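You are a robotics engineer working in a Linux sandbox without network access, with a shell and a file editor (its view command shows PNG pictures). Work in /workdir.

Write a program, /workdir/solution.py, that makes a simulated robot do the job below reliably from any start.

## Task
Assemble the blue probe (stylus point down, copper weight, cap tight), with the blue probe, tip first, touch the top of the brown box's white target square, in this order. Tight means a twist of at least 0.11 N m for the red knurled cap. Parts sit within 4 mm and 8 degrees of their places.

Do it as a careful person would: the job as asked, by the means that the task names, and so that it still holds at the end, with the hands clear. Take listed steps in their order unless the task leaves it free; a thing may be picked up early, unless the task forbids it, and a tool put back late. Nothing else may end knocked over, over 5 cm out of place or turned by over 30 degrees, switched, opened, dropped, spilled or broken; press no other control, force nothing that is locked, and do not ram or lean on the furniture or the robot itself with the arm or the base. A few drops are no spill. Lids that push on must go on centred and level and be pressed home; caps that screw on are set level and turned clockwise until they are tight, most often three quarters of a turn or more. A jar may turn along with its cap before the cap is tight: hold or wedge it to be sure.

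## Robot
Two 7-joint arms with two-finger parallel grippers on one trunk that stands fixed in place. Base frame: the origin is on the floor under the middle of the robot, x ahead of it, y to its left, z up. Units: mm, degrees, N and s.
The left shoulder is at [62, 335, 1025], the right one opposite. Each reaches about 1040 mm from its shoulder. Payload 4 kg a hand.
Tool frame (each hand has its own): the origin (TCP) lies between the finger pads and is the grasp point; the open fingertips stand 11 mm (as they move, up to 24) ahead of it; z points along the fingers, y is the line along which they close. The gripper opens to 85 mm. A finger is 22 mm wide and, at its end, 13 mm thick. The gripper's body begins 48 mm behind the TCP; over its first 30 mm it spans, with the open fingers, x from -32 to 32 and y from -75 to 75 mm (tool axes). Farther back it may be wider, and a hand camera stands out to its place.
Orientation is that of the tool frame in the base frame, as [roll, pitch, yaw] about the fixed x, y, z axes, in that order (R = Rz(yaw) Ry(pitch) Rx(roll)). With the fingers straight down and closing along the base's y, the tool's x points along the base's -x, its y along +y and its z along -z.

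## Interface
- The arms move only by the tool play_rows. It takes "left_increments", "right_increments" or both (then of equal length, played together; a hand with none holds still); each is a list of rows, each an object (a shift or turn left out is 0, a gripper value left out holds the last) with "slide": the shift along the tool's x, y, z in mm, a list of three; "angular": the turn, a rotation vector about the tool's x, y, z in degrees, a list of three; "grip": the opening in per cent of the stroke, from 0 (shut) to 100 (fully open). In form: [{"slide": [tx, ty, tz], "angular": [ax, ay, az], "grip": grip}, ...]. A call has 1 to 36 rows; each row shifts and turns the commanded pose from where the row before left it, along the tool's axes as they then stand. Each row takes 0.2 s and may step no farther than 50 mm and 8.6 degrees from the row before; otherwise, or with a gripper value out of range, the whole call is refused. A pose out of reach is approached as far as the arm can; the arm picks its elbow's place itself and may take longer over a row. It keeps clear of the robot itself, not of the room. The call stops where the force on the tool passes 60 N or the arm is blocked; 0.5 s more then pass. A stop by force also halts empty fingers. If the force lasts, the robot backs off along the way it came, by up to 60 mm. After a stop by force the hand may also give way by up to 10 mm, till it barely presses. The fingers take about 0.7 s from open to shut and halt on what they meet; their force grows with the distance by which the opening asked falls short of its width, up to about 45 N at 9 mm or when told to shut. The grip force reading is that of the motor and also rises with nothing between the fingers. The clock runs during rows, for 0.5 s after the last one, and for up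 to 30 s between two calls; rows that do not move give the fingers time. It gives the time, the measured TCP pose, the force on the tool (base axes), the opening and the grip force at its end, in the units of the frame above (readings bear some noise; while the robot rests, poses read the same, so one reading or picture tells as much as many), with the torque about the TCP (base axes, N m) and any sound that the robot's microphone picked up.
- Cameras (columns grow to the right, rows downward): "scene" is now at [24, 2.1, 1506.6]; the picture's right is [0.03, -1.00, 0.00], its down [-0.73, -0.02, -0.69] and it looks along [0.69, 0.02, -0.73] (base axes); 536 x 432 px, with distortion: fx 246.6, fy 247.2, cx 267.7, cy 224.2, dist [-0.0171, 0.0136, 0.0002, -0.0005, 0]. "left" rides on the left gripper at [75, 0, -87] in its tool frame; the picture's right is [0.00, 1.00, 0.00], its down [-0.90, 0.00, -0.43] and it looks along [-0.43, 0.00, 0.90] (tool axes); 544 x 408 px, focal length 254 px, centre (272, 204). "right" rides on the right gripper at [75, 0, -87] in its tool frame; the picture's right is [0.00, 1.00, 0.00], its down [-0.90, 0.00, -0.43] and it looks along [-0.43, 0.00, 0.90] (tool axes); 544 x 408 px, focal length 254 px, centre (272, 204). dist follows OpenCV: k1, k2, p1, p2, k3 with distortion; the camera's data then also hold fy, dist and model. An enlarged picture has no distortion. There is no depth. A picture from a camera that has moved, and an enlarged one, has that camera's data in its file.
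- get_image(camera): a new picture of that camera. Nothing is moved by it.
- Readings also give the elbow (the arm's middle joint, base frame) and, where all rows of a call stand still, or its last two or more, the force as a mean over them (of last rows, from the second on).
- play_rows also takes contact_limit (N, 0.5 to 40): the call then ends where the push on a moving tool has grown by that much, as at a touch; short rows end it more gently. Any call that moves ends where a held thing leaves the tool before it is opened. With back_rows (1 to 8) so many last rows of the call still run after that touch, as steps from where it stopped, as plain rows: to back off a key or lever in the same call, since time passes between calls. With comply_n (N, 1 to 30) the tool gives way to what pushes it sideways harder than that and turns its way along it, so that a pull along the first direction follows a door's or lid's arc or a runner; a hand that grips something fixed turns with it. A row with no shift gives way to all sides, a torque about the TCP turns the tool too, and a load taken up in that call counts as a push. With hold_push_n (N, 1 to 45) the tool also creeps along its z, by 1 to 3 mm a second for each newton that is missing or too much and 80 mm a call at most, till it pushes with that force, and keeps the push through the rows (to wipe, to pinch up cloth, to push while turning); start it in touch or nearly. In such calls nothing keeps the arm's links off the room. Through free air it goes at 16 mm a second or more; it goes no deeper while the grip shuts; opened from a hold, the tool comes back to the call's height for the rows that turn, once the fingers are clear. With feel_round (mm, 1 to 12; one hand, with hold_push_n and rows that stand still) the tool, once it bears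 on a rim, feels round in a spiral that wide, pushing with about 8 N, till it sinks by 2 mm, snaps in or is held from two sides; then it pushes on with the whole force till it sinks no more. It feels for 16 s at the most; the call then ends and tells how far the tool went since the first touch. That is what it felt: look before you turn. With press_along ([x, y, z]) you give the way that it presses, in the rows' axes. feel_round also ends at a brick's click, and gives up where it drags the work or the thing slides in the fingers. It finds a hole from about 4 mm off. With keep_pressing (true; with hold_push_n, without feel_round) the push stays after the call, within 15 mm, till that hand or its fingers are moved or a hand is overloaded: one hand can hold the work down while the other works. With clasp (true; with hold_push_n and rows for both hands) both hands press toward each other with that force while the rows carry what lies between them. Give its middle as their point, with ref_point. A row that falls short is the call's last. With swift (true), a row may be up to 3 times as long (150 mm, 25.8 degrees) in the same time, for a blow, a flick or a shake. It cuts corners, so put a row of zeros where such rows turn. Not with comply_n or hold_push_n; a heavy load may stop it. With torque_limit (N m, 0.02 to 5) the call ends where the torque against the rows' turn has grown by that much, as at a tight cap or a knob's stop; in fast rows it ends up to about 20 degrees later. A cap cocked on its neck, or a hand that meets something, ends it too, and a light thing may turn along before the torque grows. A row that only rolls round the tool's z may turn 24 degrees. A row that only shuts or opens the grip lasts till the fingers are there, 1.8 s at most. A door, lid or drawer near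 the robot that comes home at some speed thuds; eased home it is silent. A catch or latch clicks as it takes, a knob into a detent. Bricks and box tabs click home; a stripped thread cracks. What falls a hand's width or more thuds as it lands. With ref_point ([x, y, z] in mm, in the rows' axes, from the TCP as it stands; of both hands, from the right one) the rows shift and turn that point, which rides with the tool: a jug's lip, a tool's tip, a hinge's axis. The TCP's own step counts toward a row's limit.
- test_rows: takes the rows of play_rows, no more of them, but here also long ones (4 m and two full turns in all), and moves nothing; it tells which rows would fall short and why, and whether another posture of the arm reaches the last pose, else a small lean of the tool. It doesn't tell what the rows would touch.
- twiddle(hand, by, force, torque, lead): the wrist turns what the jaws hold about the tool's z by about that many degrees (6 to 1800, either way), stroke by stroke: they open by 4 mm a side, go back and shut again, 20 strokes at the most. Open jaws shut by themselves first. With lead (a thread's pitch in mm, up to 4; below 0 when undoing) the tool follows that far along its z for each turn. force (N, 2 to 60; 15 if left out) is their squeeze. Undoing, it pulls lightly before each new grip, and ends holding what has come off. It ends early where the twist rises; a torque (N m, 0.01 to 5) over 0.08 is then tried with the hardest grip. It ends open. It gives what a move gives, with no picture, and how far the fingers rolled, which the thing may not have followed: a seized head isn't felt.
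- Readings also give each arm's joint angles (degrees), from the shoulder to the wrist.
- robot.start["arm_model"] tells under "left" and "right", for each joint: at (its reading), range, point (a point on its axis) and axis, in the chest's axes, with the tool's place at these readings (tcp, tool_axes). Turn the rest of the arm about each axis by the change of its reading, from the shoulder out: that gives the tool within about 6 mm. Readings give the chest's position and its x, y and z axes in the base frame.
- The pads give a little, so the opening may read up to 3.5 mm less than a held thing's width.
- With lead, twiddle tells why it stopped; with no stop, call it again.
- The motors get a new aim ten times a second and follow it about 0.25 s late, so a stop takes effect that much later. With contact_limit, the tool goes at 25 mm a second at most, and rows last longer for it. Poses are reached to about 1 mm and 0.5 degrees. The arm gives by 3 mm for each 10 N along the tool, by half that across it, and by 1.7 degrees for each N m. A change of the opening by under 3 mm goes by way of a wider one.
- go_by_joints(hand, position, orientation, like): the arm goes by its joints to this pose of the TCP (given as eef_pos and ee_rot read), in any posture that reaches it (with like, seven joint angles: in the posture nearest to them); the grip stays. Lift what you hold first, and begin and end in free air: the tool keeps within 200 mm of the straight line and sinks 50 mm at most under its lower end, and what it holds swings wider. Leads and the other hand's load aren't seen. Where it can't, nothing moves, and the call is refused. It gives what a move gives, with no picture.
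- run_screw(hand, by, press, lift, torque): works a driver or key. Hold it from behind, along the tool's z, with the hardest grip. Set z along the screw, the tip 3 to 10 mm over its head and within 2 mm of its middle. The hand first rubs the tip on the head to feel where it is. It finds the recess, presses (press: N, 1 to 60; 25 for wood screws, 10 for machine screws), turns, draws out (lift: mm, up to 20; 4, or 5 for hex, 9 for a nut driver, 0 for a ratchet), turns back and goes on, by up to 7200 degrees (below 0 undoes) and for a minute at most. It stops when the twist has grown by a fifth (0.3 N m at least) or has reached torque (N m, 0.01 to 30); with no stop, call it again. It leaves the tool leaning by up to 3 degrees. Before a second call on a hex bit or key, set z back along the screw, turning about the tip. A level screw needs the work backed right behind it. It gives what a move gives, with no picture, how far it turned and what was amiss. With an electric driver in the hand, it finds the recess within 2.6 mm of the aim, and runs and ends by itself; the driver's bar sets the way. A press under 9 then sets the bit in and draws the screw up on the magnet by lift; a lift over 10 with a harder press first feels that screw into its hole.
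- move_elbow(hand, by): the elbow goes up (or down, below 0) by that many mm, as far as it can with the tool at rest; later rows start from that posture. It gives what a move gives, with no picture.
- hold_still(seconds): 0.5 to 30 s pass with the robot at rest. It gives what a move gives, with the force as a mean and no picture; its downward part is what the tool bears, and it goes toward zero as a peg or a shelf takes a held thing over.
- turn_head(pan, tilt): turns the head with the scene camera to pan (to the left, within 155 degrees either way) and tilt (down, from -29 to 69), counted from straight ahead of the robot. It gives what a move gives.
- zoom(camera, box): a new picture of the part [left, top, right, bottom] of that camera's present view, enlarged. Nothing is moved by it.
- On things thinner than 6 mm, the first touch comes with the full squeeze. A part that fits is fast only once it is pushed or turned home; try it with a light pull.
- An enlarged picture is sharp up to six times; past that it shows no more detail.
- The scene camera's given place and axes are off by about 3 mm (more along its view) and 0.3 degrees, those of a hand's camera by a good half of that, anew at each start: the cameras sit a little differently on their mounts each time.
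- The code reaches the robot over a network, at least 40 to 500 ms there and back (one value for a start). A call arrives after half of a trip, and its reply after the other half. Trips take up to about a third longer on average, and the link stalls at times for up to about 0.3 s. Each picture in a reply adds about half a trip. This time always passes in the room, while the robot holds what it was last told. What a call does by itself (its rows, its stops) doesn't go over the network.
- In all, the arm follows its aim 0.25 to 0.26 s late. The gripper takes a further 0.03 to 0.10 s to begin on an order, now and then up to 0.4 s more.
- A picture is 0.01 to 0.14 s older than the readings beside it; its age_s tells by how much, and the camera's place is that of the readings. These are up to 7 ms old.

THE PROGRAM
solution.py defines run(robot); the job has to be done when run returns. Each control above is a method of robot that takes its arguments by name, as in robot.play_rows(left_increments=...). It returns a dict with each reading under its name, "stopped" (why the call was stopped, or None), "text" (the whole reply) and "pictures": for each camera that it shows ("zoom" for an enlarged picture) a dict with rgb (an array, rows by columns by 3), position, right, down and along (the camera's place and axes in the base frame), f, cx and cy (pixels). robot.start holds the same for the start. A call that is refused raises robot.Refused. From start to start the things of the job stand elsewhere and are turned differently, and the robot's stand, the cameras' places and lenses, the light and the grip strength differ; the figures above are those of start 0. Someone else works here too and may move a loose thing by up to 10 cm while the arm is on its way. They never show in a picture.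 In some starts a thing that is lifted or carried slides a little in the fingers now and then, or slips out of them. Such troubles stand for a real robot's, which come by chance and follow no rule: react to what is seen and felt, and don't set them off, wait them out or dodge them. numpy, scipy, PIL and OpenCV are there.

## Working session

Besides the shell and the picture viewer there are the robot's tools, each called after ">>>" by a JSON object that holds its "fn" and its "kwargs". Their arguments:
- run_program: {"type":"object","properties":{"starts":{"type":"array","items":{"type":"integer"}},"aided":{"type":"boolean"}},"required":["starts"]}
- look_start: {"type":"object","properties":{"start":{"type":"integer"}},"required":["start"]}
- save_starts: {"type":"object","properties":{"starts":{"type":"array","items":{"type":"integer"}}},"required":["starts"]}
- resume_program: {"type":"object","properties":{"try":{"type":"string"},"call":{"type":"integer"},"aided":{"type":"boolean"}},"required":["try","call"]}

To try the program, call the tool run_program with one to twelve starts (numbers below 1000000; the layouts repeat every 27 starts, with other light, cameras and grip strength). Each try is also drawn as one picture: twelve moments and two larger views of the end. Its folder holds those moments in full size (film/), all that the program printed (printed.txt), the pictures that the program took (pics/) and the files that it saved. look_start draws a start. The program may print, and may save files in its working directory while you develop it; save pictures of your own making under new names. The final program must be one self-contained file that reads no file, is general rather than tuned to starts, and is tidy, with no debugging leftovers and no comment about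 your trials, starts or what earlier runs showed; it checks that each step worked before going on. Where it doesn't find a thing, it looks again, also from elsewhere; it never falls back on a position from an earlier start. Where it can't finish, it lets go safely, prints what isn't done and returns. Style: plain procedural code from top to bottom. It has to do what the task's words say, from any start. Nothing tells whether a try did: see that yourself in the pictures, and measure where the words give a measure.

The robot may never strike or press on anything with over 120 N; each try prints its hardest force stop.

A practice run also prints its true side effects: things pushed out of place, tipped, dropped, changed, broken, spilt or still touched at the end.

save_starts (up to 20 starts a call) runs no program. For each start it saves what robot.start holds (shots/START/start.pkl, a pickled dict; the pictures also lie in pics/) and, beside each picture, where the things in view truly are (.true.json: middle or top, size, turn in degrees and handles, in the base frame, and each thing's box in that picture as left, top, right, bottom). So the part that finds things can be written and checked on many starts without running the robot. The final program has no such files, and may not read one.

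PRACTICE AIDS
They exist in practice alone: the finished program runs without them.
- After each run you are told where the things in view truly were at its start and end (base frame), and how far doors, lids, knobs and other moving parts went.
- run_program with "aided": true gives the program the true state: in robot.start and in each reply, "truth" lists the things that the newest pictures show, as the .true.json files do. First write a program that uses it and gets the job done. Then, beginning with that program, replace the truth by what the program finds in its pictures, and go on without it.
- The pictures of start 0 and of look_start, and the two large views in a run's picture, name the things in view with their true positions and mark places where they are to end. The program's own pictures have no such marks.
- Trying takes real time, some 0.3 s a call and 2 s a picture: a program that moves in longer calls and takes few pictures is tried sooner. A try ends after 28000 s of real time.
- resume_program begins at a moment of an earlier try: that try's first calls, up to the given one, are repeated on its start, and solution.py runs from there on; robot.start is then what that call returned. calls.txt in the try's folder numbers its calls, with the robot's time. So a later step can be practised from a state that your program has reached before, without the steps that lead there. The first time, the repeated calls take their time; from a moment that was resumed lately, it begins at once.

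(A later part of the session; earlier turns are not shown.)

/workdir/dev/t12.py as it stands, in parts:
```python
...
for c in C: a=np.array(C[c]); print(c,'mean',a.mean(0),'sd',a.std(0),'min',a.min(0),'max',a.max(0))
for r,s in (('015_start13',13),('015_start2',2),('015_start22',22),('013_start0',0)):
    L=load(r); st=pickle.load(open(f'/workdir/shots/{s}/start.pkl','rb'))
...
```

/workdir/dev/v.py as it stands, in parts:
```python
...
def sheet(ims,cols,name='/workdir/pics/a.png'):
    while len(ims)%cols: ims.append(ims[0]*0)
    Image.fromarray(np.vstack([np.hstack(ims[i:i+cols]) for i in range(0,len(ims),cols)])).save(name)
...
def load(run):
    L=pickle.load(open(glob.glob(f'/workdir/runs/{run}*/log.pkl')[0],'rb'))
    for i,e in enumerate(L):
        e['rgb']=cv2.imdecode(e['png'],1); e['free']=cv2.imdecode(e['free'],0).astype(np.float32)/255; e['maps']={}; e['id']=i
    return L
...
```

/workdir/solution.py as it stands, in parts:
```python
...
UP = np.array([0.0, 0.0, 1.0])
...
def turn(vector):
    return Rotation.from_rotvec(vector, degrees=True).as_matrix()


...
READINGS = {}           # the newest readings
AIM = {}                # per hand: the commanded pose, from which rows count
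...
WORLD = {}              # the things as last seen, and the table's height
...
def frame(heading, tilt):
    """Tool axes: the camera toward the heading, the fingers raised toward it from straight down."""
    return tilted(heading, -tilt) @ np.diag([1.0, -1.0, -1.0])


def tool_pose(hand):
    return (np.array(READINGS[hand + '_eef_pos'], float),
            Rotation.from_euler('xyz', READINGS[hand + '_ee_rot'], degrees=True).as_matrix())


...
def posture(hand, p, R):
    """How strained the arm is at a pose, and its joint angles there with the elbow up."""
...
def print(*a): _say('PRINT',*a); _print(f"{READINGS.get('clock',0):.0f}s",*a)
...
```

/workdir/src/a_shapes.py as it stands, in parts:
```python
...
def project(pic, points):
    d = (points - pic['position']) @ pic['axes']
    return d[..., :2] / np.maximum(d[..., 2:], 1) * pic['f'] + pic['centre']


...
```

```bash
cd /workdir && awk '$1>546 && $1<575' runs/018_start23/log.txt | sed 's/, /,/g' | cut -c1-260; echo; awk '$1>100 && $1<150' runs/018_start10/log.txt | sed 's/, /,/g' | cut -c1-260
```

```text
 547.0 pic 48 right check_grip<bring_over<fit_into
 547.0 grip [-2.7,-0.0,11.9] 85.3 true_inhand[-2.5,-0.4,12.3] probe p[521.1,122.5,1026.8] tilt 0.3 score 0.72 ERR[0.1,-0.6,-0.2] truetilt 0
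 547.0    #261 test right ok
 549.2    #262 play r [552.8,32.1,1032.6] [178.0,-85.0,62.0] F[0.4,0.3,-1.1] gap 25.4 j[12,37,-3,124,46,-71,-11] 
 551.6    #263 play r [552.7,30.4,948.6] [178.0,-85.0,62.0] F[0.5,0.5,-1.1] gap 25.4 j[13,51,-2,124,45,-80,-1] 
 552.7 pic 49 right check_grip<carry_to<bring_over
 552.7 grip [-2.7,-0.1,11.9] 85.3 true_inhand[-2.3,0.1,12.6] probe p[558.5,40.4,944.7] tilt 0.2 score 0.70 ERR[-0.5,-0.6,-0.3] truetilt 0
 554.1    #266 play r [552.7,30.4,948.4] [179.0,-85.0,61.0] F[0.2,0.5,-1.3] gap 25.4 j[13,51,-2,124,45,-80,-1] 
 556.5    #267 play r [552.9,30.3,912.0] [179.0,-85.0,61.0] F[0.2,-0.5,-1.4] gap 25.4 j[13,57,-2,123,45,-83,2] 
 557.3    #268 play r [554.3,29.3,912.1] [178.0,-85.0,62.0] F[0.9,-0.4,-0.5] gap 25.4 j[13,57,-2,123,45,-83,2] 
 558.0    #269 play r [554.3,30.6,912.6] [179.0,-85.0,61.0] F[0.1,-0.6,-1.2] gap 25.4 j[13,57,-2,123,45,-83,2] 
 560.1    #270 play r [554.4,29.9,905.8] [179.0,-85.0,61.0] F[-0.4,-0.6,-2.3] gap 25.4 j[13,58,-2,122,45,-84,2] ["stopped in row 7 (right hand): the force on the tool changed by as much as was asked; the commanded pose now lies on the row's line,as far along a
 561.1    #271 play r [556.1,30.1,915.3] [178.0,-85.0,61.0] F[-0.2,0.0,-1.6] gap 25.4 j[13,56,-2,122,45,-83,1] 
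 563.8    #272 play r [554.7,29.7,900.4] [-179.0,-85.0,59.0] F[-3.3,-0.5,-1.4] gap 25.4 j[13,59,-2,122,45,-84,2] ["stopped in row 11 (right hand): the force on the tool changed by as much as was asked; the commanded pose now lies on the row's line,as far along
 564.8    #273 play r [555.8,29.9,901.3] [176.0,-85.0,64.0] F[-0.3,0.9,-0.4] gap 44.6 j[13,59,-2,122,45,-84,2] 
 567.4    #275 play r [555.3,30.0,936.2] [177.0,-85.0,63.0] F[0.1,1.0,-0.2] gap 44.6 j[12,53,-2,123,45,-81,0] 
 569.0    #276 play r [556.4,30.0,1058.8] [176.0,-85.0,64.0] F[-0.7,-0.5,-0.6] gap 44.6 j[11,33,-4,123,48,-67,-14] ['heard: thud']

 103.0    #50 go_b r [273.5,-588.1,1149.3] [180.0,0.0,-50.0] F[0.0,-0.5,-0.8] gap 85.1 j[-46,2,3,84,0,92,1] 
 103.0    #51 test left ok
 109.1    #52 play l [709.5,-47.8,977.2] [-180.0,-20.0,-30.0] F[-0.2,0.5,0.5] gap 85.3 j[21,54,-29,39,27,69,-10] 
 110.3    #53 play l [709.3,-48.0,977.2] [-180.0,-20.0,-30.0] F[-0.1,0.4,0.1] gap 31.6 j[21,54,-29,40,27,69,-10] 
 113.3    #54 play l [710.4,-47.7,918.6] [-180.0,-20.0,-30.0] F[-0.1,0.5,-0.1] gap 31.6 j[19,56,-30,47,29,61,-13] 
 114.4 pic 12 left take<pick_up<insert
 116.7    #57 play l [710.0,-47.5,887.5] [-180.0,-20.0,-30.0] F[-0.4,0.6,0.2] gap 31.6 j[19,58,-29,50,30,56,-14] 
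 117.9    #58 play l [709.7,-47.4,888.3] [-180.0,-20.0,-30.0] F[1.0,-0.6,-0.1] gap 13.5 j[19,58,-29,50,30,57,-14] 
 119.9    #59 play l [709.4,-48.5,939.2] [-180.0,-20.0,-30.0] F[-0.2,0.2,-0.3] gap 13.1 j[20,55,-29,45,28,64,-12] 
 119.9 lifted [-1.7,0.0,22.8] 19.6 true_inhand[-3.3,-0.6,26.7]
 121.2    #60 play l [709.6,-46.4,1033.5] [180.0,-26.0,-30.0] F[-1.0,0.3,-0.8] gap 13.1 j[19,48,-30,44,27,65,-11] 
 122.3 pic 13 left check_grip<bring_over<fit_into
 122.3 grip [-2.1,-0.2,22.7] 32.2 true_inhand[2.3,-0.5,28.7] stylus p[716.8,-51.4,1012.4] tilt 6.3 score 0.60 ERR[-5.8,3.1,3.5] truetilt 6
 122.3    #63 test left ok
 124.6    #64 play l [640.0,74.5,1032.2] [180.0,-32.0,-20.0] F[-0.6,-0.3,0.1] gap 13.1 j[6,27,-29,85,28,39,-25] 
 125.8    #65 play l [640.7,73.8,1011.1] [-180.0,-32.0,-20.0] F[-0.8,-0.3,-1.0] gap 13.1 j[7,28,-27,87,29,36,-27] 
 126.9 pic 14 left check_grip<carry_to<bring_over
 126.9 grip [-2.1,-0.2,22.6] 31.8 true_inhand[0.8,0.4,28.4] stylus p[650.7,70.7,991.3] tilt 0.5 score 0.77 ERR[-5.1,2.5,3.3] truetilt 10
 128.3    #68 play l [641.0,74.0,1011.5] [180.0,-32.0,-20.0] F[0.0,-0.3,-0.5] gap 13.1 j[7,28,-27,87,29,36,-27] 
 131.3    #69 play l [640.6,73.0,955.2] [-180.0,-32.0,-20.0] F[1.7,0.0,0.3] gap 13.1 j[10,32,-22,92,33,28,-32] 
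 132.1    #70 play l [641.1,74.1,955.1] [180.0,-32.0,-20.0] F[0.7,-1.7,0.6] gap 13.1 j[9,32,-23,92,33,28,-32] 
 133.5    #71 play l [641.5,74.6,953.8] [180.0,-32.0,-20.0] F[-0.1,-0.5,0.9] gap 13.1 j[10,31,-22,93,33,27,-32] ["stopped in row 4 (left hand): the force on the tool changed by as much as was asked; the commanded pose now lies on the row's line,as far along as
 134.3    #72 play l [641.6,73.8,955.4] [-180.0,-32.0,-20.0] F[0.2,-0.1,0.0] gap 13.1 j[10,31,-22,92,33,28,-32] 
 135.1    #73 play l [642.7,73.7,955.6] [-180.0,-32.0,-20.0] F[0.6,0.4,-0.4] gap 13.1 j[10,32,-22,92,33,28,-32] 
 136.9    #74 play l [643.6,73.6,953.1] [180.0,-32.0,-20.0] F[0.2,0.3,1.0] gap 13.1 j[10,32,-22,93,33,27,-32] ["stopped in row 6 (left hand): the force on the tool changed by as much as was asked; the commanded pose now lies on the row's line,as far along as t
 137.7    #75 play l [641.7,75.3,955.4] [180.0,-32.0,-20.0] F[0.6,-0.5,1.2] gap 13.1 j[9,32,-23,92,33,28,-31] 
 139.5    #76 play l [642.0,75.1,953.9] [180.0,-32.0,-20.0] F[1.1,-0.6,-0.5] gap 13.1 j[10,31,-22,93,33,27,-32] ["stopped in row 6 (left hand): the force on the tool changed by as much as was asked; the commanded pose now lies on the row's line,as far along as
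 140.2    #77 play l [639.5,74.6,956.6] [180.0,-32.0,-20.0] F[1.4,-1.4,-0.7] gap 13.1 j[10,31,-22,93,32,28,-31] 
 141.0    #78 play l [639.7,75.5,956.7] [180.0,-32.0,-20.0] F[1.7,-1.3,0.6] gap 13.1 j[9,31,-23,93,32,28,-31] 
 142.6    #79 play l [640.7,75.9,953.9] [180.0,-32.0,-20.0] F[0.2,-0.4,0.7] gap 13.1 j[10,31,-22,93,33,27,-32] ["stopped in row 5 (left hand): the force on the tool changed by as much as was asked; the commanded pose now lies on the row's line,as far along as 
 143.4    #80 play l [638.4,73.2,955.8] [-180.0,-32.0,-20.0] F[-0.3,-0.5,-0.8] gap 13.1 j[10,31,-22,93,33,28,-32] 
 144.2    #81 play l [639.7,74.8,956.5] [-180.0,-32.0,-20.0] F[-0.2,-0.4,0.2] gap 13.1 j[10,31,-22,93,33,28,-32] 
 144.9    #82 play l [639.6,74.8,956.3] [-180.0,-32.0,-20.0] F[0.0,0.4,0.1] gap 13.1 j[10,31,-22,93,33,28,-32] 
 145.7    #83 play l [638.6,73.4,956.2] [-180.0,-32.0,-20.0] F[-0.2,0.0,-0.1] gap 13.1 j[10,31,-22,93,33,28,-32] 
 146.5    #84 play l [638.7,73.5,956.3] [-180.0,-32.0,-20.0] F[0.0,-0.7,-0.1] gap 13.1 j[10,31,-22,93,33,28,-32] 
 148.4    #85 play l [639.6,73.7,953.8] [-180.0,-32.0,-20.0] F[0.4,-1.0,1.1] gap 13.1 j[10,31,-22,93,33,28,-32] ["stopped in row 6 (left hand): the force on the tool changed by as much as was asked; the commanded pose now lies on the row's line,as far along as
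 149.2    #86 play l [639.9,72.3,955.3] [180.0,-32.0,-20.0] F[-0.2,0.8,-0.2] gap 13.1 j[10,31,-22,93,33,28,-32] 
```

```bash
cd /workdir && awk '$1>300 && $1<348' runs/018_start10/log.txt | sed 's/, /,/g' | cut -c1-260;  awk '$1>388 && $1<400' runs/018_start10/log.txt | sed 's/, /,/g' | cut -c1-260; cat dev/show.py dev/v.py
```

```text
 300.5    #177 play r [701.1,-36.6,904.0] [180.0,5.0,151.0] F[0.1,-0.1,0.0] gap 13.5 j[25,63,-3,27,7,86,123] 
 300.5 lifted [-6.7,-0.0,21.6] 80.1 true_inhand[-8.8,0.7,17.6]
 301.8    #178 play r [701.3,-36.7,975.6] [172.0,10.0,150.0] F[-0.1,0.5,0.5] gap 13.5 j[25,50,-1,41,5,75,123] 
 302.9 pic 23 right check_grip<bring_over<fit_into
 302.9 grip [-6.7,-0.1,21.6] 80.2 true_inhand[-7.9,0.3,18.1] stylus p[711.9,-39.7,955.0] tilt 90.6 score 0.26 ERR[-0.4,0.3,-3.6] truetilt 90
 304.7    #181 play r [700.7,-37.2,1036.0] [168.0,14.0,149.0] F[-1.0,0.8,-1.7] gap 13.5 j[25,44,-1,44,6,73,122] 
 304.7 #182 REFUSED go_by_joints it found no way there; nothing moved
 308.2    #183 go_b r [668.5,10.6,1066.8] [142.0,-31.0,114.0] F[-0.1,-0.2,-0.2] gap 13.5 j[14,30,-3,79,-44,39,113] 
 316.0    #184 go_b r [635.0,57.2,1082.3] [179.0,-80.0,41.0] F[-0.3,-0.3,-0.1] gap 13.2 j[27,29,-2,114,14,-44,-7] 
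 317.2    #185 play r [635.6,57.4,1022.6] [180.0,-80.0,40.0] F[0.5,0.2,-0.2] gap 13.2 j[28,37,-1,116,12,-55,-4] 
 319.2    #186 play r [635.0,57.9,1002.5] [180.0,-80.0,40.0] F[-0.6,-0.6,0.4] gap 13.2 j[28,40,-1,117,12,-58,-3] 
 320.3 pic 24 right check_grip<carry_to<bring_over
 320.3 grip [-11.2,-0.0,22.3] 80.8 true_inhand[-8.2,0.6,18.3] stylus p[650.4,70.8,987.4] tilt 0.5 score 0.61 ERR[2.2,2.7,-3.6] truetilt 1
 321.6    #189 play r [635.3,57.7,1007.6] [178.0,-81.0,42.0] F[-0.1,0.7,0.6] gap 13.2 j[28,39,-1,117,12,-58,-3] 
 324.6    #190 play r [634.8,57.1,951.1] [178.0,-81.0,42.0] F[-0.1,-0.5,0.0] gap 13.2 j[28,48,0,117,11,-66,-2] 
 327.4    #191 play r [634.7,56.9,937.3] [178.0,-81.0,42.0] F[-1.3,0.6,1.8] gap 13.2 j[28,50,0,117,11,-69,-1] 
 328.4    #192 play r [634.7,56.9,935.2] [180.0,-81.0,40.0] F[-0.1,0.6,0.1] gap 31.9 j[28,50,0,117,11,-68,-1] 
 330.9    #194 play r [634.2,56.8,970.6] [180.0,-81.0,40.0] F[-0.8,-0.6,-1.1] gap 31.9 j[28,45,-1,117,11,-63,-2] 
 332.1    #195 play r [634.4,56.9,1051.7] [180.0,-80.0,40.0] F[0.0,0.6,0.9] gap 31.9 j[28,33,0,116,13,-51,-6] 
 340.1    #196 go_b r [274.1,-587.7,1150.3] [180.0,0.0,-50.0] F[0.4,-1.1,0.1] gap 31.9 j[-44,2,6,84,0,92,0] 
 340.1    #197 test left ok
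 345.1    #198 play l [621.6,82.8,975.7] [-180.0,-25.0,-24.0] F[0.4,-0.6,-1.1] gap 85.3 j[5,31,-29,86,24,42,-18] 
 346.2 pic 25 left uppermost_part<insert<insert_stylus
 346.2 uppermost stylus
 346.2 === STEP insert_weight after call 200
 346.2    #201 test left ok
 347.5 pic 26 left uppermost_part<insert<insert_weight
 347.5 uppermost stylus
 388.9    #228 play r [726.3,-142.1,852.9] [-180.0,10.0,-122.0] F[0.9,-0.8,-0.5] gap 13.2 j[12,57,0,51,-7,64,-131] 
 388.9 lifted [-9.3,0.0,21.2] 80.0 true_inhand[-9.4,0.2,20.9]
 390.5    #229 play r [724.4,-142.2,975.8] [-178.0,12.0,-121.0] F[0.0,-0.1,-1.0] gap 13.2 j[12,49,0,43,-8,76,-132] 
 391.6 pic 32 right check_grip<bring_over<fit_into
 391.6 grip [-9.0,0.0,21.3] 80.2 true_inhand[-9.3,0.2,21.3] weight p[732.0,-131.3,956.9] tilt 92.5 score 0.72 ERR[0.0,-0.3,-0.1] truetilt 88
 393.2    #232 play r [725.6,-143.1,1036.4] [-176.0,15.0,-121.0] F[0.2,-0.5,-0.9] gap 13.2 j[11,46,-1,39,-6,81,-133] 
 393.2 #233 REFUSED go_by_joints it found no way there; nothing moved
 398.0    #234 go_b r [680.3,-41.7,1046.5] [-132.0,-25.0,-65.0] F[-0.2,-0.8,-0.2] gap 13.2 j[36,27,2,94,68,25,-144] 
 398.0 #235 REFUSED go_by_joints it found no way there; nothing moved
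 398.0 #236 REFUSED go_by_joints it found no way there; nothing moved
 398.0 PRINT Setback: it found no way there; nothing moved
 399.2 pic 33 right check_grip<put_back<attempt
 399.2 grip [-9.0,0.0,21.4] 80.2 true_inhand[-9.0,-0.3,21.3] weight p[693.9,-33.2,1029.7] tilt 58.8 score 0.78 ERR[-0.1,-0.2,-0.3] truetilt 121
 399.2    #239 test right ok
exec(open('/workdir/dev/v.py').read())
# show.py run cols scale ids...
run=sys.argv[1]; L=load(run); ids=[int(x) for x in sys.argv[4:]] or range(len(L)); ims=[]
for i in ids:
    e=L[i]; F=sorted(e['fits'],key=lambda t:-t['score'])[:1]
    ims.append(whole(e,F,float(sys.argv[3]),f"{i} {e['by'][0]} {F[0]['score']:.2f}" if F else f"{i} {e['by'][0]}"))
sheet(ims,int(sys.argv[2]))
import pickle,sys,time,glob,os
for f in ('a_shapes','b_vision'): exec(open(f'/workdir/src/{f}.py').read())
from PIL import Image
def as_pic(z):
    return dict(rgb=z['rgb'],position=np.array(z['position'],float),axes=np.column_stack([z['right'],z['down'],z['along']]),f=z['f'],centre=np.array([z['cx'],z['cy']])-0.5,maps={},free=np.ones(z['rgb'].shape[:2],np.float32))
def draw(pic,things,size=300,mm=None,text=''):
    t=things[0]; c=project(pic,t['p']); d=np.linalg.norm(t['p']-pic['position'])
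    pts=np.vstack([edges_in(pic,t)[1] for t in things[:1]]); lo,hi=pts.min(0),pts.max(0); c=(lo+hi)/2; h=(hi-lo).max()*0.65
    if mm: h=mm/2*pic['f']/d
    k=size/2/h; M=np.array([[k,0,size/2-k*c[0]],[0,k,size/2-k*c[1]]])
    im=cv2.warpAffine(pic['rgb'],M,(size,size),flags=cv2.INTER_CUBIC)
    for t,col in zip(things,[(0,255,0),(255,255,0),(255,0,255)]):
        for u in edges_in(pic,t)[1]@M[:,:2].T+M[:,2]: cv2.circle(im,(int(u[0]*16),int(u[1]*16)),16,col,-1,cv2.LINE_AA,4)
    cv2.putText(im,text,(2,12),0,0.42,(255,255,0),1,cv2.LINE_AA)
    return im
def sheet(ims,cols,name='/workdir/pics/a.png'):
    while len(ims)%cols: ims.append(ims[0]*0)
    Image.fromarray(np.vstack([np.hstack(ims[i:i+cols]) for i in range(0,len(ims),cols)])).save(name)
TN={'stylus':'steel stylus','weight':'copper weight','cap':'red knurled cap','stand':'blue probe','probe':'blue probe','box':'brown test box','square':'white target square'}
TZ={'stylus':27,'weight':0,'cap':0,'stand':9,'probe':9,'box':30,'square':2.5}
def load(run):
    L=pickle.load(open(glob.glob(f'/workdir/runs/{run}*/log.pkl')[0],'rb'))
    for i,e in enumerate(L):
        e['rgb']=cv2.imdecode(e['png'],1); e['free']=cv2.imdecode(e['free'],0).astype(np.float32)/255; e['maps']={}; e['id']=i
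    return L
def whole(e,things,scale=0.7,text=''):
    im=e['rgb'].copy(); im[e['free']<0.5]=im[e['free']<0.5]//2+np.array([0,0,50],np.uint8)
    for t,col in zip(things,[(0,255,0),(255,255,0),(255,0,255)]):
        for u in edges_in(e,t)[1]: cv2.circle(im,(int(u[0]*16),int(u[1]*16)),22,col,-1,cv2.LINE_AA,4)
    im=cv2.resize(im,(int(544*scale),int(408*scale)),interpolation=cv2.INTER_AREA)
    cv2.putText(im,text,(2,12),0,0.42,(255,255,0),1,cv2.LINE_AA); return im
_c,_s=np.cos(np.radians(25.5)),np.sin(np.radians(25.5))
MOUNT=np.column_stack([[0,1,0],[-_c,0,-_s],[-_s,0,_c]])
def nominal(L):
    for e in L:
        if e['camera']!='scene':
            p,R=e['tool'][e['camera']]; e['position']=p+R@[75,0,-87]; e['axes']=R@MOUNT
    return L
```

```bash
cd /workdir && python dev/show.py 018_start10 3 0.8 12 13 14 15 16 17 23 24 25 && cp pics/a.png pics/b.png && python dev/show.py 018_start23 3 0.8 45 46 47 48 49 50
```

```text
(no output)
```

View /workdir/pics/b.png

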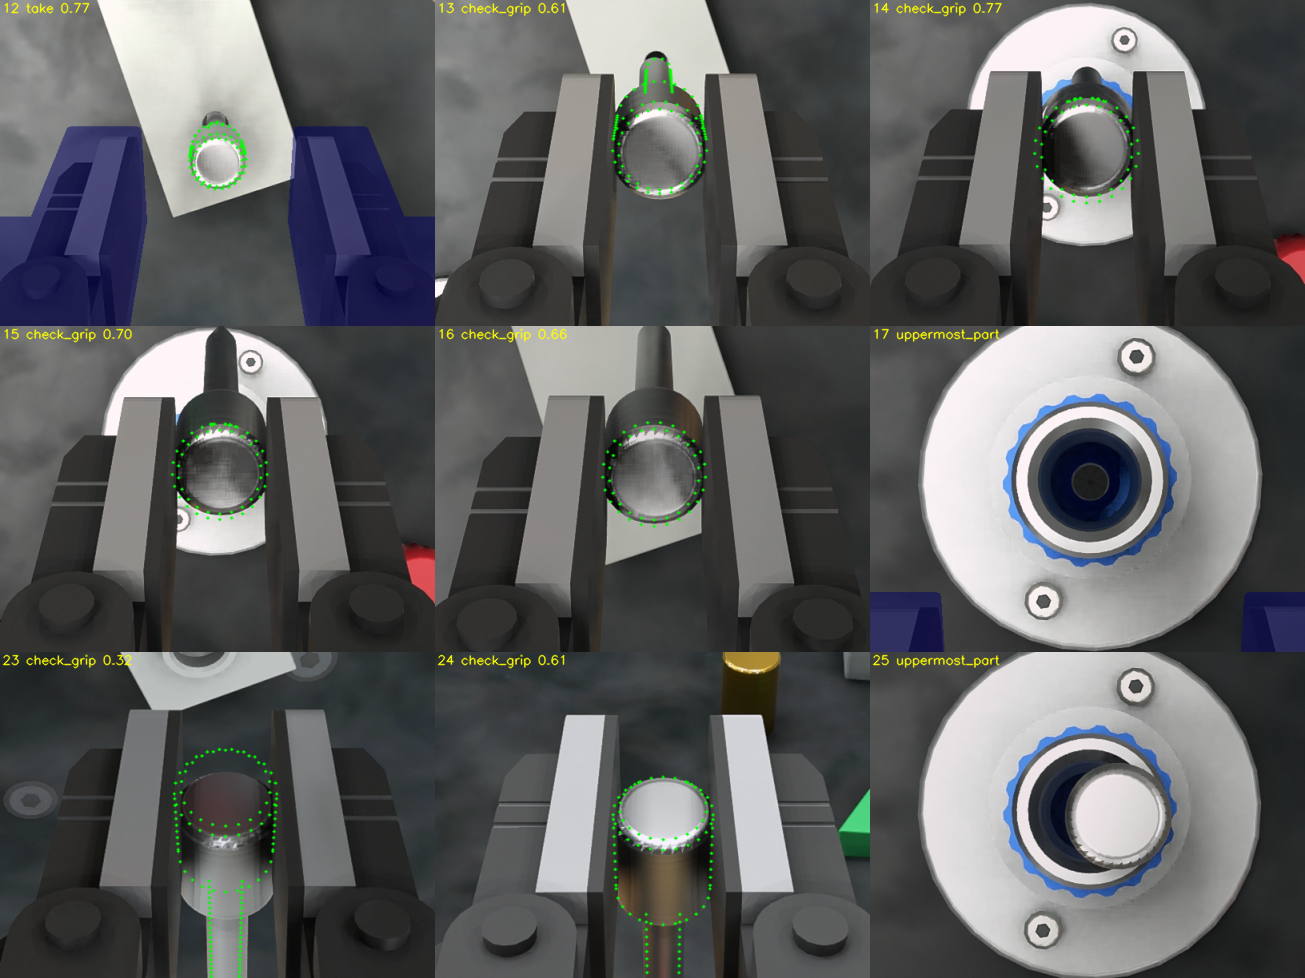

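View /workdir/pics/a.png

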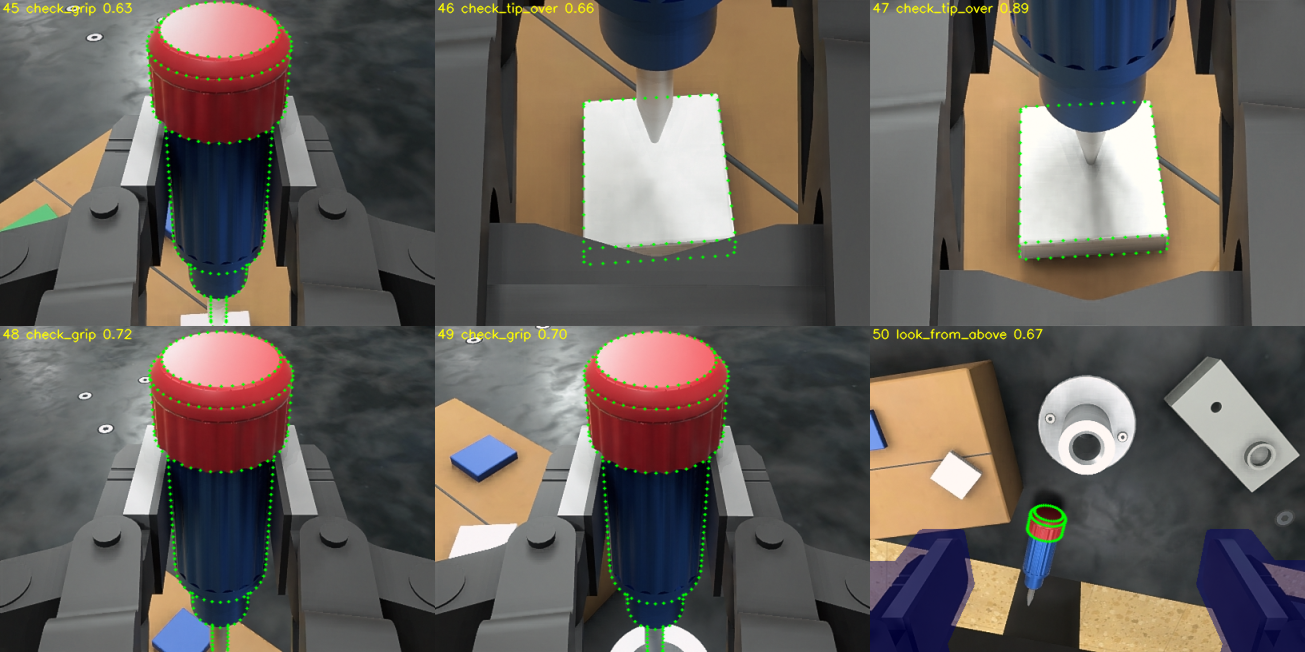

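```bash
cd /workdir && cat > dev/t20.py <<'EOF'
exec(open('/workdir/dev/v.py').read())
ims=[]
for run in ['018_start10','018_start12','018_start13','018_start23','018_start5','018_start2/','015_start22']:
    L=load(run.rstrip('/')) if run[-1]!='/' else None
    if L is None:
        L=pickle.load(open('/workdir/runs/018_start2/log.pkl','rb'))
        for i,e in enumerate(L): e['rgb']=cv2.imdecode(e['png'],1); e['id']=i
    E=[e for e in L if e['by'][0]=='uppermost_part']
    pick=[E[0],E[2] if run=='018_start10' else E[1],E[-1]]
    for e in pick:
        c=project(e,e['point']); d=np.linalg.norm(e['point']-e['position']); k=180/2/(13*e['f']/d)
        M=np.array([[k,0,90-k*c[0]],[0,k,90-k*c[1]]]); im=cv2.warpAffine(e['rgb'],M,(180,180),flags=cv2.INTER_CUBIC)
        cv2.putText(im,f"{run[4:]} {d:.0f}",(2,12),0,0.42,(255,255,0),1,cv2.LINE_AA); ims.append(im)
ims=[ims[3*j+i] for i in range(3) for j in range(7)]
sheet(ims,7)
EOF
sed -i "s#glob.glob(f'/workdir/runs/{run}\*/log.pkl')\[0\]#(glob.glob(f'/workdir/runs/{run}/log.pkl')+glob.glob(f'/workdir/runs/{run}*/log.pkl'))[0]#" dev/v.py; python dev/t20.py
```

```text
(no output)
```

View /workdir/pics/a.png

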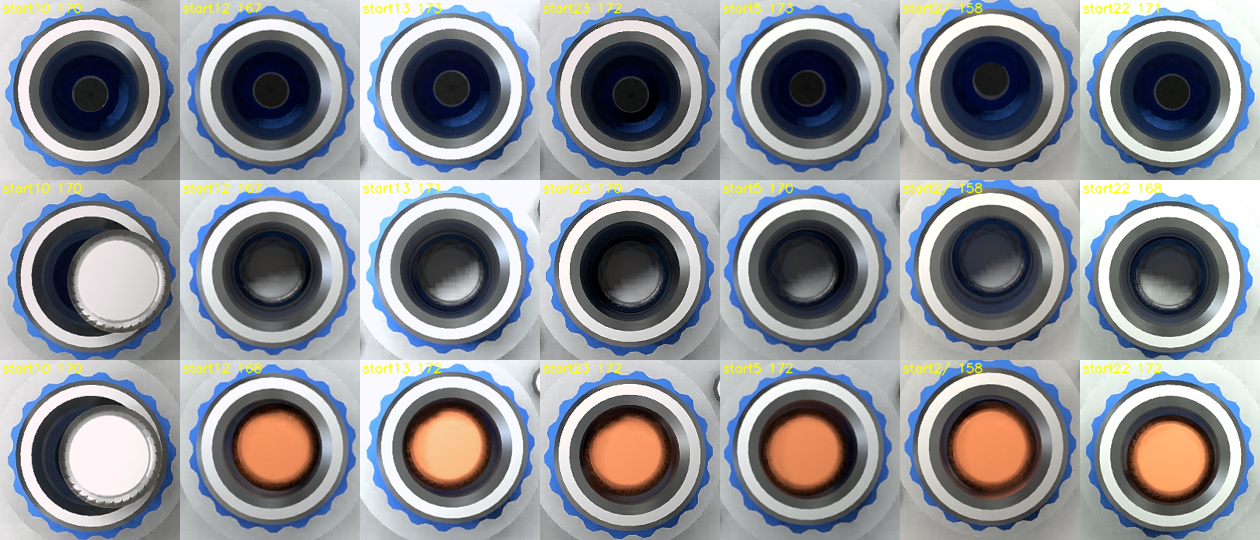

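```bash
cd /workdir && cat src/?_*.py > solution.py && cat >> solution.py <<'EOF'

def run(robot):
    READINGS.update(robot.start); WORLD.update(table=800.0)
    hand='right'; AIM[hand]=tool_pose(hand)
    def show(t): print(t, READINGS['right_eef_pos'], READINGS['right_ee_rot'], [int(a) for a in READINGS['right_joint angles']], round(READINGS['clock']))
    def go(p,R,t):
        like=posture(hand,p,R)[1]
        try:
            READINGS.update(robot.go_by_joints(hand=hand, position=p.tolist(), like=[float(a) for a in like], orientation=Rotation.from_matrix(R).as_euler('xyz', degrees=True).tolist())); AIM[hand]=p,R; show(t+' ok '+str(np.round(like))); return True
        except robot.Refused as e: print(t,'refused',np.round(like),e); return False
    show('start')
    p0,R0=AIM[hand]; p1,R1=np.array([635,57,1082.]),frame(41,80)
    for spin in (30,60,90,130):
        R=R0@turn(UP*spin*np.sign(posture(hand,p0,R0@turn(UP*10))[1][6]-posture(hand,p0,R0)[1][6]))
        go(p0,R,f'spin {spin}')
        if go(p1,R1,'flip'): break
    if not go(p0,R0,'back'):
        go(p0,R,'unflip'); go(p0,R0,'unspin')
    go(np.array([600,-100,1080.]),frame(20,0),'home')
    go(p1,R1,'flip')
    for h in (-40,-70,-100,-130,60,90,120,150):
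        if go(np.array([600,-100,1080.]),frame(20+h,0),f'unflip to {h}'): go(p1,R1,'flip')
EOF
```

```text
(no output)
```

>>> {"fn": "resume_program", "kwargs": {"try": "018_start10", "call": 232}}

```text
start 10: the program ran to its end; ended at 504 s after 25 calls; force stops 0; side effects: tp weight is still touched; picture: runs/019_start10/film.png
truly, at the start (base frame, mm): steel stylus middle [716.0, -51.0, 839.0], turned -12.0 degrees; copper weight middle [733.0, -132.0, 807.0], turned -21.0 degrees; red knurled cap middle [578.0, 23.0, 809.0], turned 72.0 degrees; blue probe middle [651.0, 71.0, 879.0], turned -45.0 degrees; white target square middle [521.0, 257.0, 866.0], turned 130.0 degrees; green target square middle [506.0, 244.0, 862.0], turned -63.0 degrees; blue target square middle [568.0, 242.0, 862.0], turned -55.0 degrees; brown test box middle [548.0, 222.0, 830.0], turned -54.0 degrees; grey stylus rack middle [742.0, -56.0, 818.0], turned -12.0 degrees
truly, at the end (base frame, mm): steel stylus middle [747.0, -21.0, 805.0], turned -106.0 degrees; copper weight middle [648.0, 68.0, 1065.0], turned 142.0 degrees; red knurled cap middle [578.0, 23.0, 809.0], turned 72.0 degrees; blue probe middle [651.0, 70.0, 879.0], turned -45.0 degrees; white target square middle [521.0, 257.0, 866.0], turned 130.0 degrees; blue target square middle [568.0, 242.0, 862.0], turned -55.0 degrees; grey stylus rack middle [742.0, -60.0, 818.0], turned -7.0 degrees; brown test box middle [548.0, 222.0, 830.0], turned -54.0 degrees; green target square middle [506.0, 244.0, 862.0], turned -63.0 degrees; green test triangle middle [842.0, 116.0, 807.0], turned 65.0 degrees; brass test cylinder middle [863.0, 198.0, 820.0], turned 45.0 degrees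; aluminium gauge cube middle [940.0, 177.0, 815.0], turned 33.0 degrees
truly, parts that move: blue camera button slides from 0 (shut) to 4 (open) mm: -0 at the start, -0 to -0 on the way, -0 at the end
.   0. 114.  17. -45. -10.] it found no way there; nothing moved
spin 90 ok [ 36.  28.   0.  94.  70.  26. -56.] [680.6, -42.1, 1044.9] [144.5, -42.5, 51.4] [35, 27, 0, 94, 71, 25, -56] 394
flip refused [ 29.  30.   0. 114.  17. -45. -10.] it found no way there; nothing moved
spin 130 ok [ 36.  28.   0.  94.  70.  26. -16.] [680.1, -42.0, 1045.6] [128.3, -14.2, 83.8] [36, 27, 0, 94, 70, 25, -15] 397
flip refused [ 29.  30.   0. 114.  17. -45. -10.] it found no way there; nothing moved
back ok [  36.   28.    0.   94.   70.   26. -146.] [680.2, -41.3, 1045.4] [-131.9, -25.3, -64.2] [36, 27, 2, 94, 68, 24, -144] 406
home ok [24. 41.  0. 40. -0. 99. -4.] [599.8, -99.5, 1079.8] [180.0, 0.0, 20.1] [22, 41, -2, 40, 1, 98, -3] 414
flip ok [ 29.  30.   0. 114.  17. -45. -10.] [635.1, 57.2, 1081.5] [-179.6, -79.9, 40.5] [27, 29, 0, 114, 17, -45, -10] 422
unflip to -40 ok [ 24.  41.   0.  40.  -0.  99. -44.] [600.4, -99.5, 1079.5] [-180.0, 0.0, -19.8] [23, 41, 2, 40, -1, 98, -42] 430
flip ok [ 29.  30.   0. 114.  17. -45. -10.] [635.3, 56.5, 1082.0] [179.3, -80.0, 41.7] [28, 29, 0, 114, 17, -45, -10] 438
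unflip to -70 ok [ 24.  41.   0.  40.  -0.  99. -74.] [599.9, -99.6, 1080.2] [-179.9, 0.0, -49.7] [23, 40, 2, 40, -1, 98, -72] 447
flip ok [ 29.  30.   0. 114.  17. -45. -10.] [635.4, 57.2, 1082.1] [178.7, -79.9, 42.2] [28, 29, 0, 114, 17, -45, -9] 456
unflip to -100 ok [  24.   41.    0.   40.   -0.   99. -104.] [600.0, -99.9, 1080.2] [179.9, -0.2, -79.7] [23, 41, 1, 40, -1, 99, -102] 465
flip refused [ 29.  30.   0. 114.  17. -45. -10.] it found no way there; nothing moved
unflip to -130 ok [  24.   41.    0.   40.   -0.   99. -134.] [599.9, -99.7, 1080.3] [-180.0, 0.0, -109.8] [23, 41, 2, 40, -1, 98, -131] 467
flip refused [ 29.  30.   0. 114.  17. -45. -10.] it found no way there; nothing moved
unflip to 60 ok [24. 41.  0. 40. -0. 99. 56.] [599.9, -99.9, 1080.2] [179.8, 0.0, 79.8] [22, 40, -2, 40, 1, 98, 56] 478
flip ok [ 29.  30.   0. 114.  17. -45. -10.] [634.5, 56.9, 1082.1] [-179.6, -79.8, 40.4] [28, 29, 0, 114, 17, -44, -10] 486
unflip to 90 ok [24. 41.  0. 40. -0. 99. 86.] [599.5, -100.2, 1080.5] [179.9, 0.0, 110.0] [22, 40, -1, 40, 0, 98, 86] 495
flip ok [ 29.  30.   0. 114.  17. -45. -10.] [634.8, 57.3, 1082.0] [178.9, -80.1, 42.2] [27, 29, 0, 114, 17, -45, -9] 504
unflip to 120 refused [ 24.  41.   0.  40.  -0.  99. 116.] it found no way there; nothing moved
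unflip to 150 refused [ 24.  41.   0.  40.  -0.  99. 146.] it found no way there; nothing moved
```

```bash
cd /workdir && awk '$1>228 && $1<301' runs/018_start10/log.txt | sed 's/, /,/g' | cut -c1-200 | grep -v test; python dev/show.py 018_start10 3 0.8 19 20 21 22
```

```text
 230.1    #153 play l [621.2,83.4,1034.8] [-180.0,-25.0,-24.0] F[-0.4,-0.6,-0.5] gap 32.6 j[3,29,-32,80,22,51,-15] 
 233.2    #154 go_b l [274.1,587.3,1150.0] [-180.0,-0.0,50.0] F[-0.6,0.0,0.3] gap 32.6 j[-49,2,1,84,0,92,0] 
 233.2 pic 18 scene survey<pictures_near<spot
 233.2 spot box p[548.4,221.6,860.1] tilt 0.0 score 0.92 ERR[0.4,-0.4,0.1] truetilt 0
 233.2 pic 19 scene survey<pictures_near<locate
 235.4    #157 play l [273.9,587.6,1149.2] [-180.0,-0.0,50.0] F[-0.5,0.9,-0.8] gap 85.3 j[-49,2,1,84,0,92,0] 
 241.4    #159 play l [684.6,78.0,977.2] [176.0,-4.0,23.0] F[0.7,0.6,0.3] gap 85.3 j[15,52,-20,39,16,83,-51] 
 242.5 pic 20 left look_from_above<inspect<locate
 271.4    #163 play l [678.0,-19.2,978.5] [-169.0,-10.0,-76.0] F[0.3,0.2,0.0] gap 85.3 j[17,52,-37,45,32,73,31] 
 272.5 pic 21 left look_from_above<inspect<locate
 272.5 inspect [694.0,74.0,866.0] stylus p[708.6,-40.8,833.5] tilt 85.4 score 0.50 ERR[0.2,1.2,-3.6] truetilt 85
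 272.5 plan_grasp 2.5 right [700.1,-36.1,852.5] z [0.08,-0.05,-1.0] x [-0.87,0.48,-0.09] 32
 272.5 plan_shift 0.8 left [699.2,-35.6,852.2] z [0.44,-0.24,-0.87] x [0.76,-0.42,0.5] 32.0
 275.4    #166 play l [678.3,-19.1,1037.9] [-167.0,-13.0,-76.0] F[0.0,0.6,0.7] gap 85.3 j[17,49,-37,41,31,77,33] 
 279.3    #167 go_b l [274.6,588.2,1151.0] [-180.0,-0.0,50.0] F[0.5,-0.3,-0.1] gap 85.3 j[-48,2,2,84,0,92,0] 
 286.2    #168 go_b r [700.1,-36.6,1034.5] [168.0,14.0,149.0] F[1.3,-0.1,0.5] gap 85.1 j[25,44,-2,45,6,72,122] 
 287.4    #169 play r [700.1,-35.7,975.3] [173.0,11.0,150.0] F[0.2,-0.2,0.9] gap 85.1 j[26,50,-2,41,7,75,122] 
 288.8    #170 play r [699.8,-35.7,974.5] [173.0,11.0,150.0] F[-0.1,-0.2,0.1] gap 32.2 j[26,50,-2,42,7,75,122] 
 293.1    #171 play r [699.7,-36.1,881.5] [180.0,6.0,151.0] F[0.3,-0.3,0.4] gap 32.2 j[25,62,-2,33,6,81,123] 
 294.2 pic 22 right take<pick_up<insert
 296.5    #174 play r [699.9,-35.9,853.4] [-180.0,5.0,151.0] F[1.0,0.3,2.3] gap 32.2 j[25,63,-2,35,7,78,122] 
 297.3    #175 play r [700.6,-36.0,853.1] [180.0,5.0,151.0] F[-0.8,1.8,2.2] gap 32.2 j[25,64,-2,34,6,78,123] 
 298.5    #176 play r [701.8,-36.8,854.4] [180.0,5.0,151.0] F[-0.6,0.3,4.3] gap 13.5 j[25,64,-2,34,7,78,123] 
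 300.5    #177 play r [701.1,-36.6,904.0] [180.0,5.0,151.0] F[0.1,-0.1,0.0] gap 13.5 j[25,63,-3,27,7,86,123] 
 300.5 lifted [-6.7,-0.0,21.6] 80.1 true_inhand[-8.8,0.7,17.6]
```

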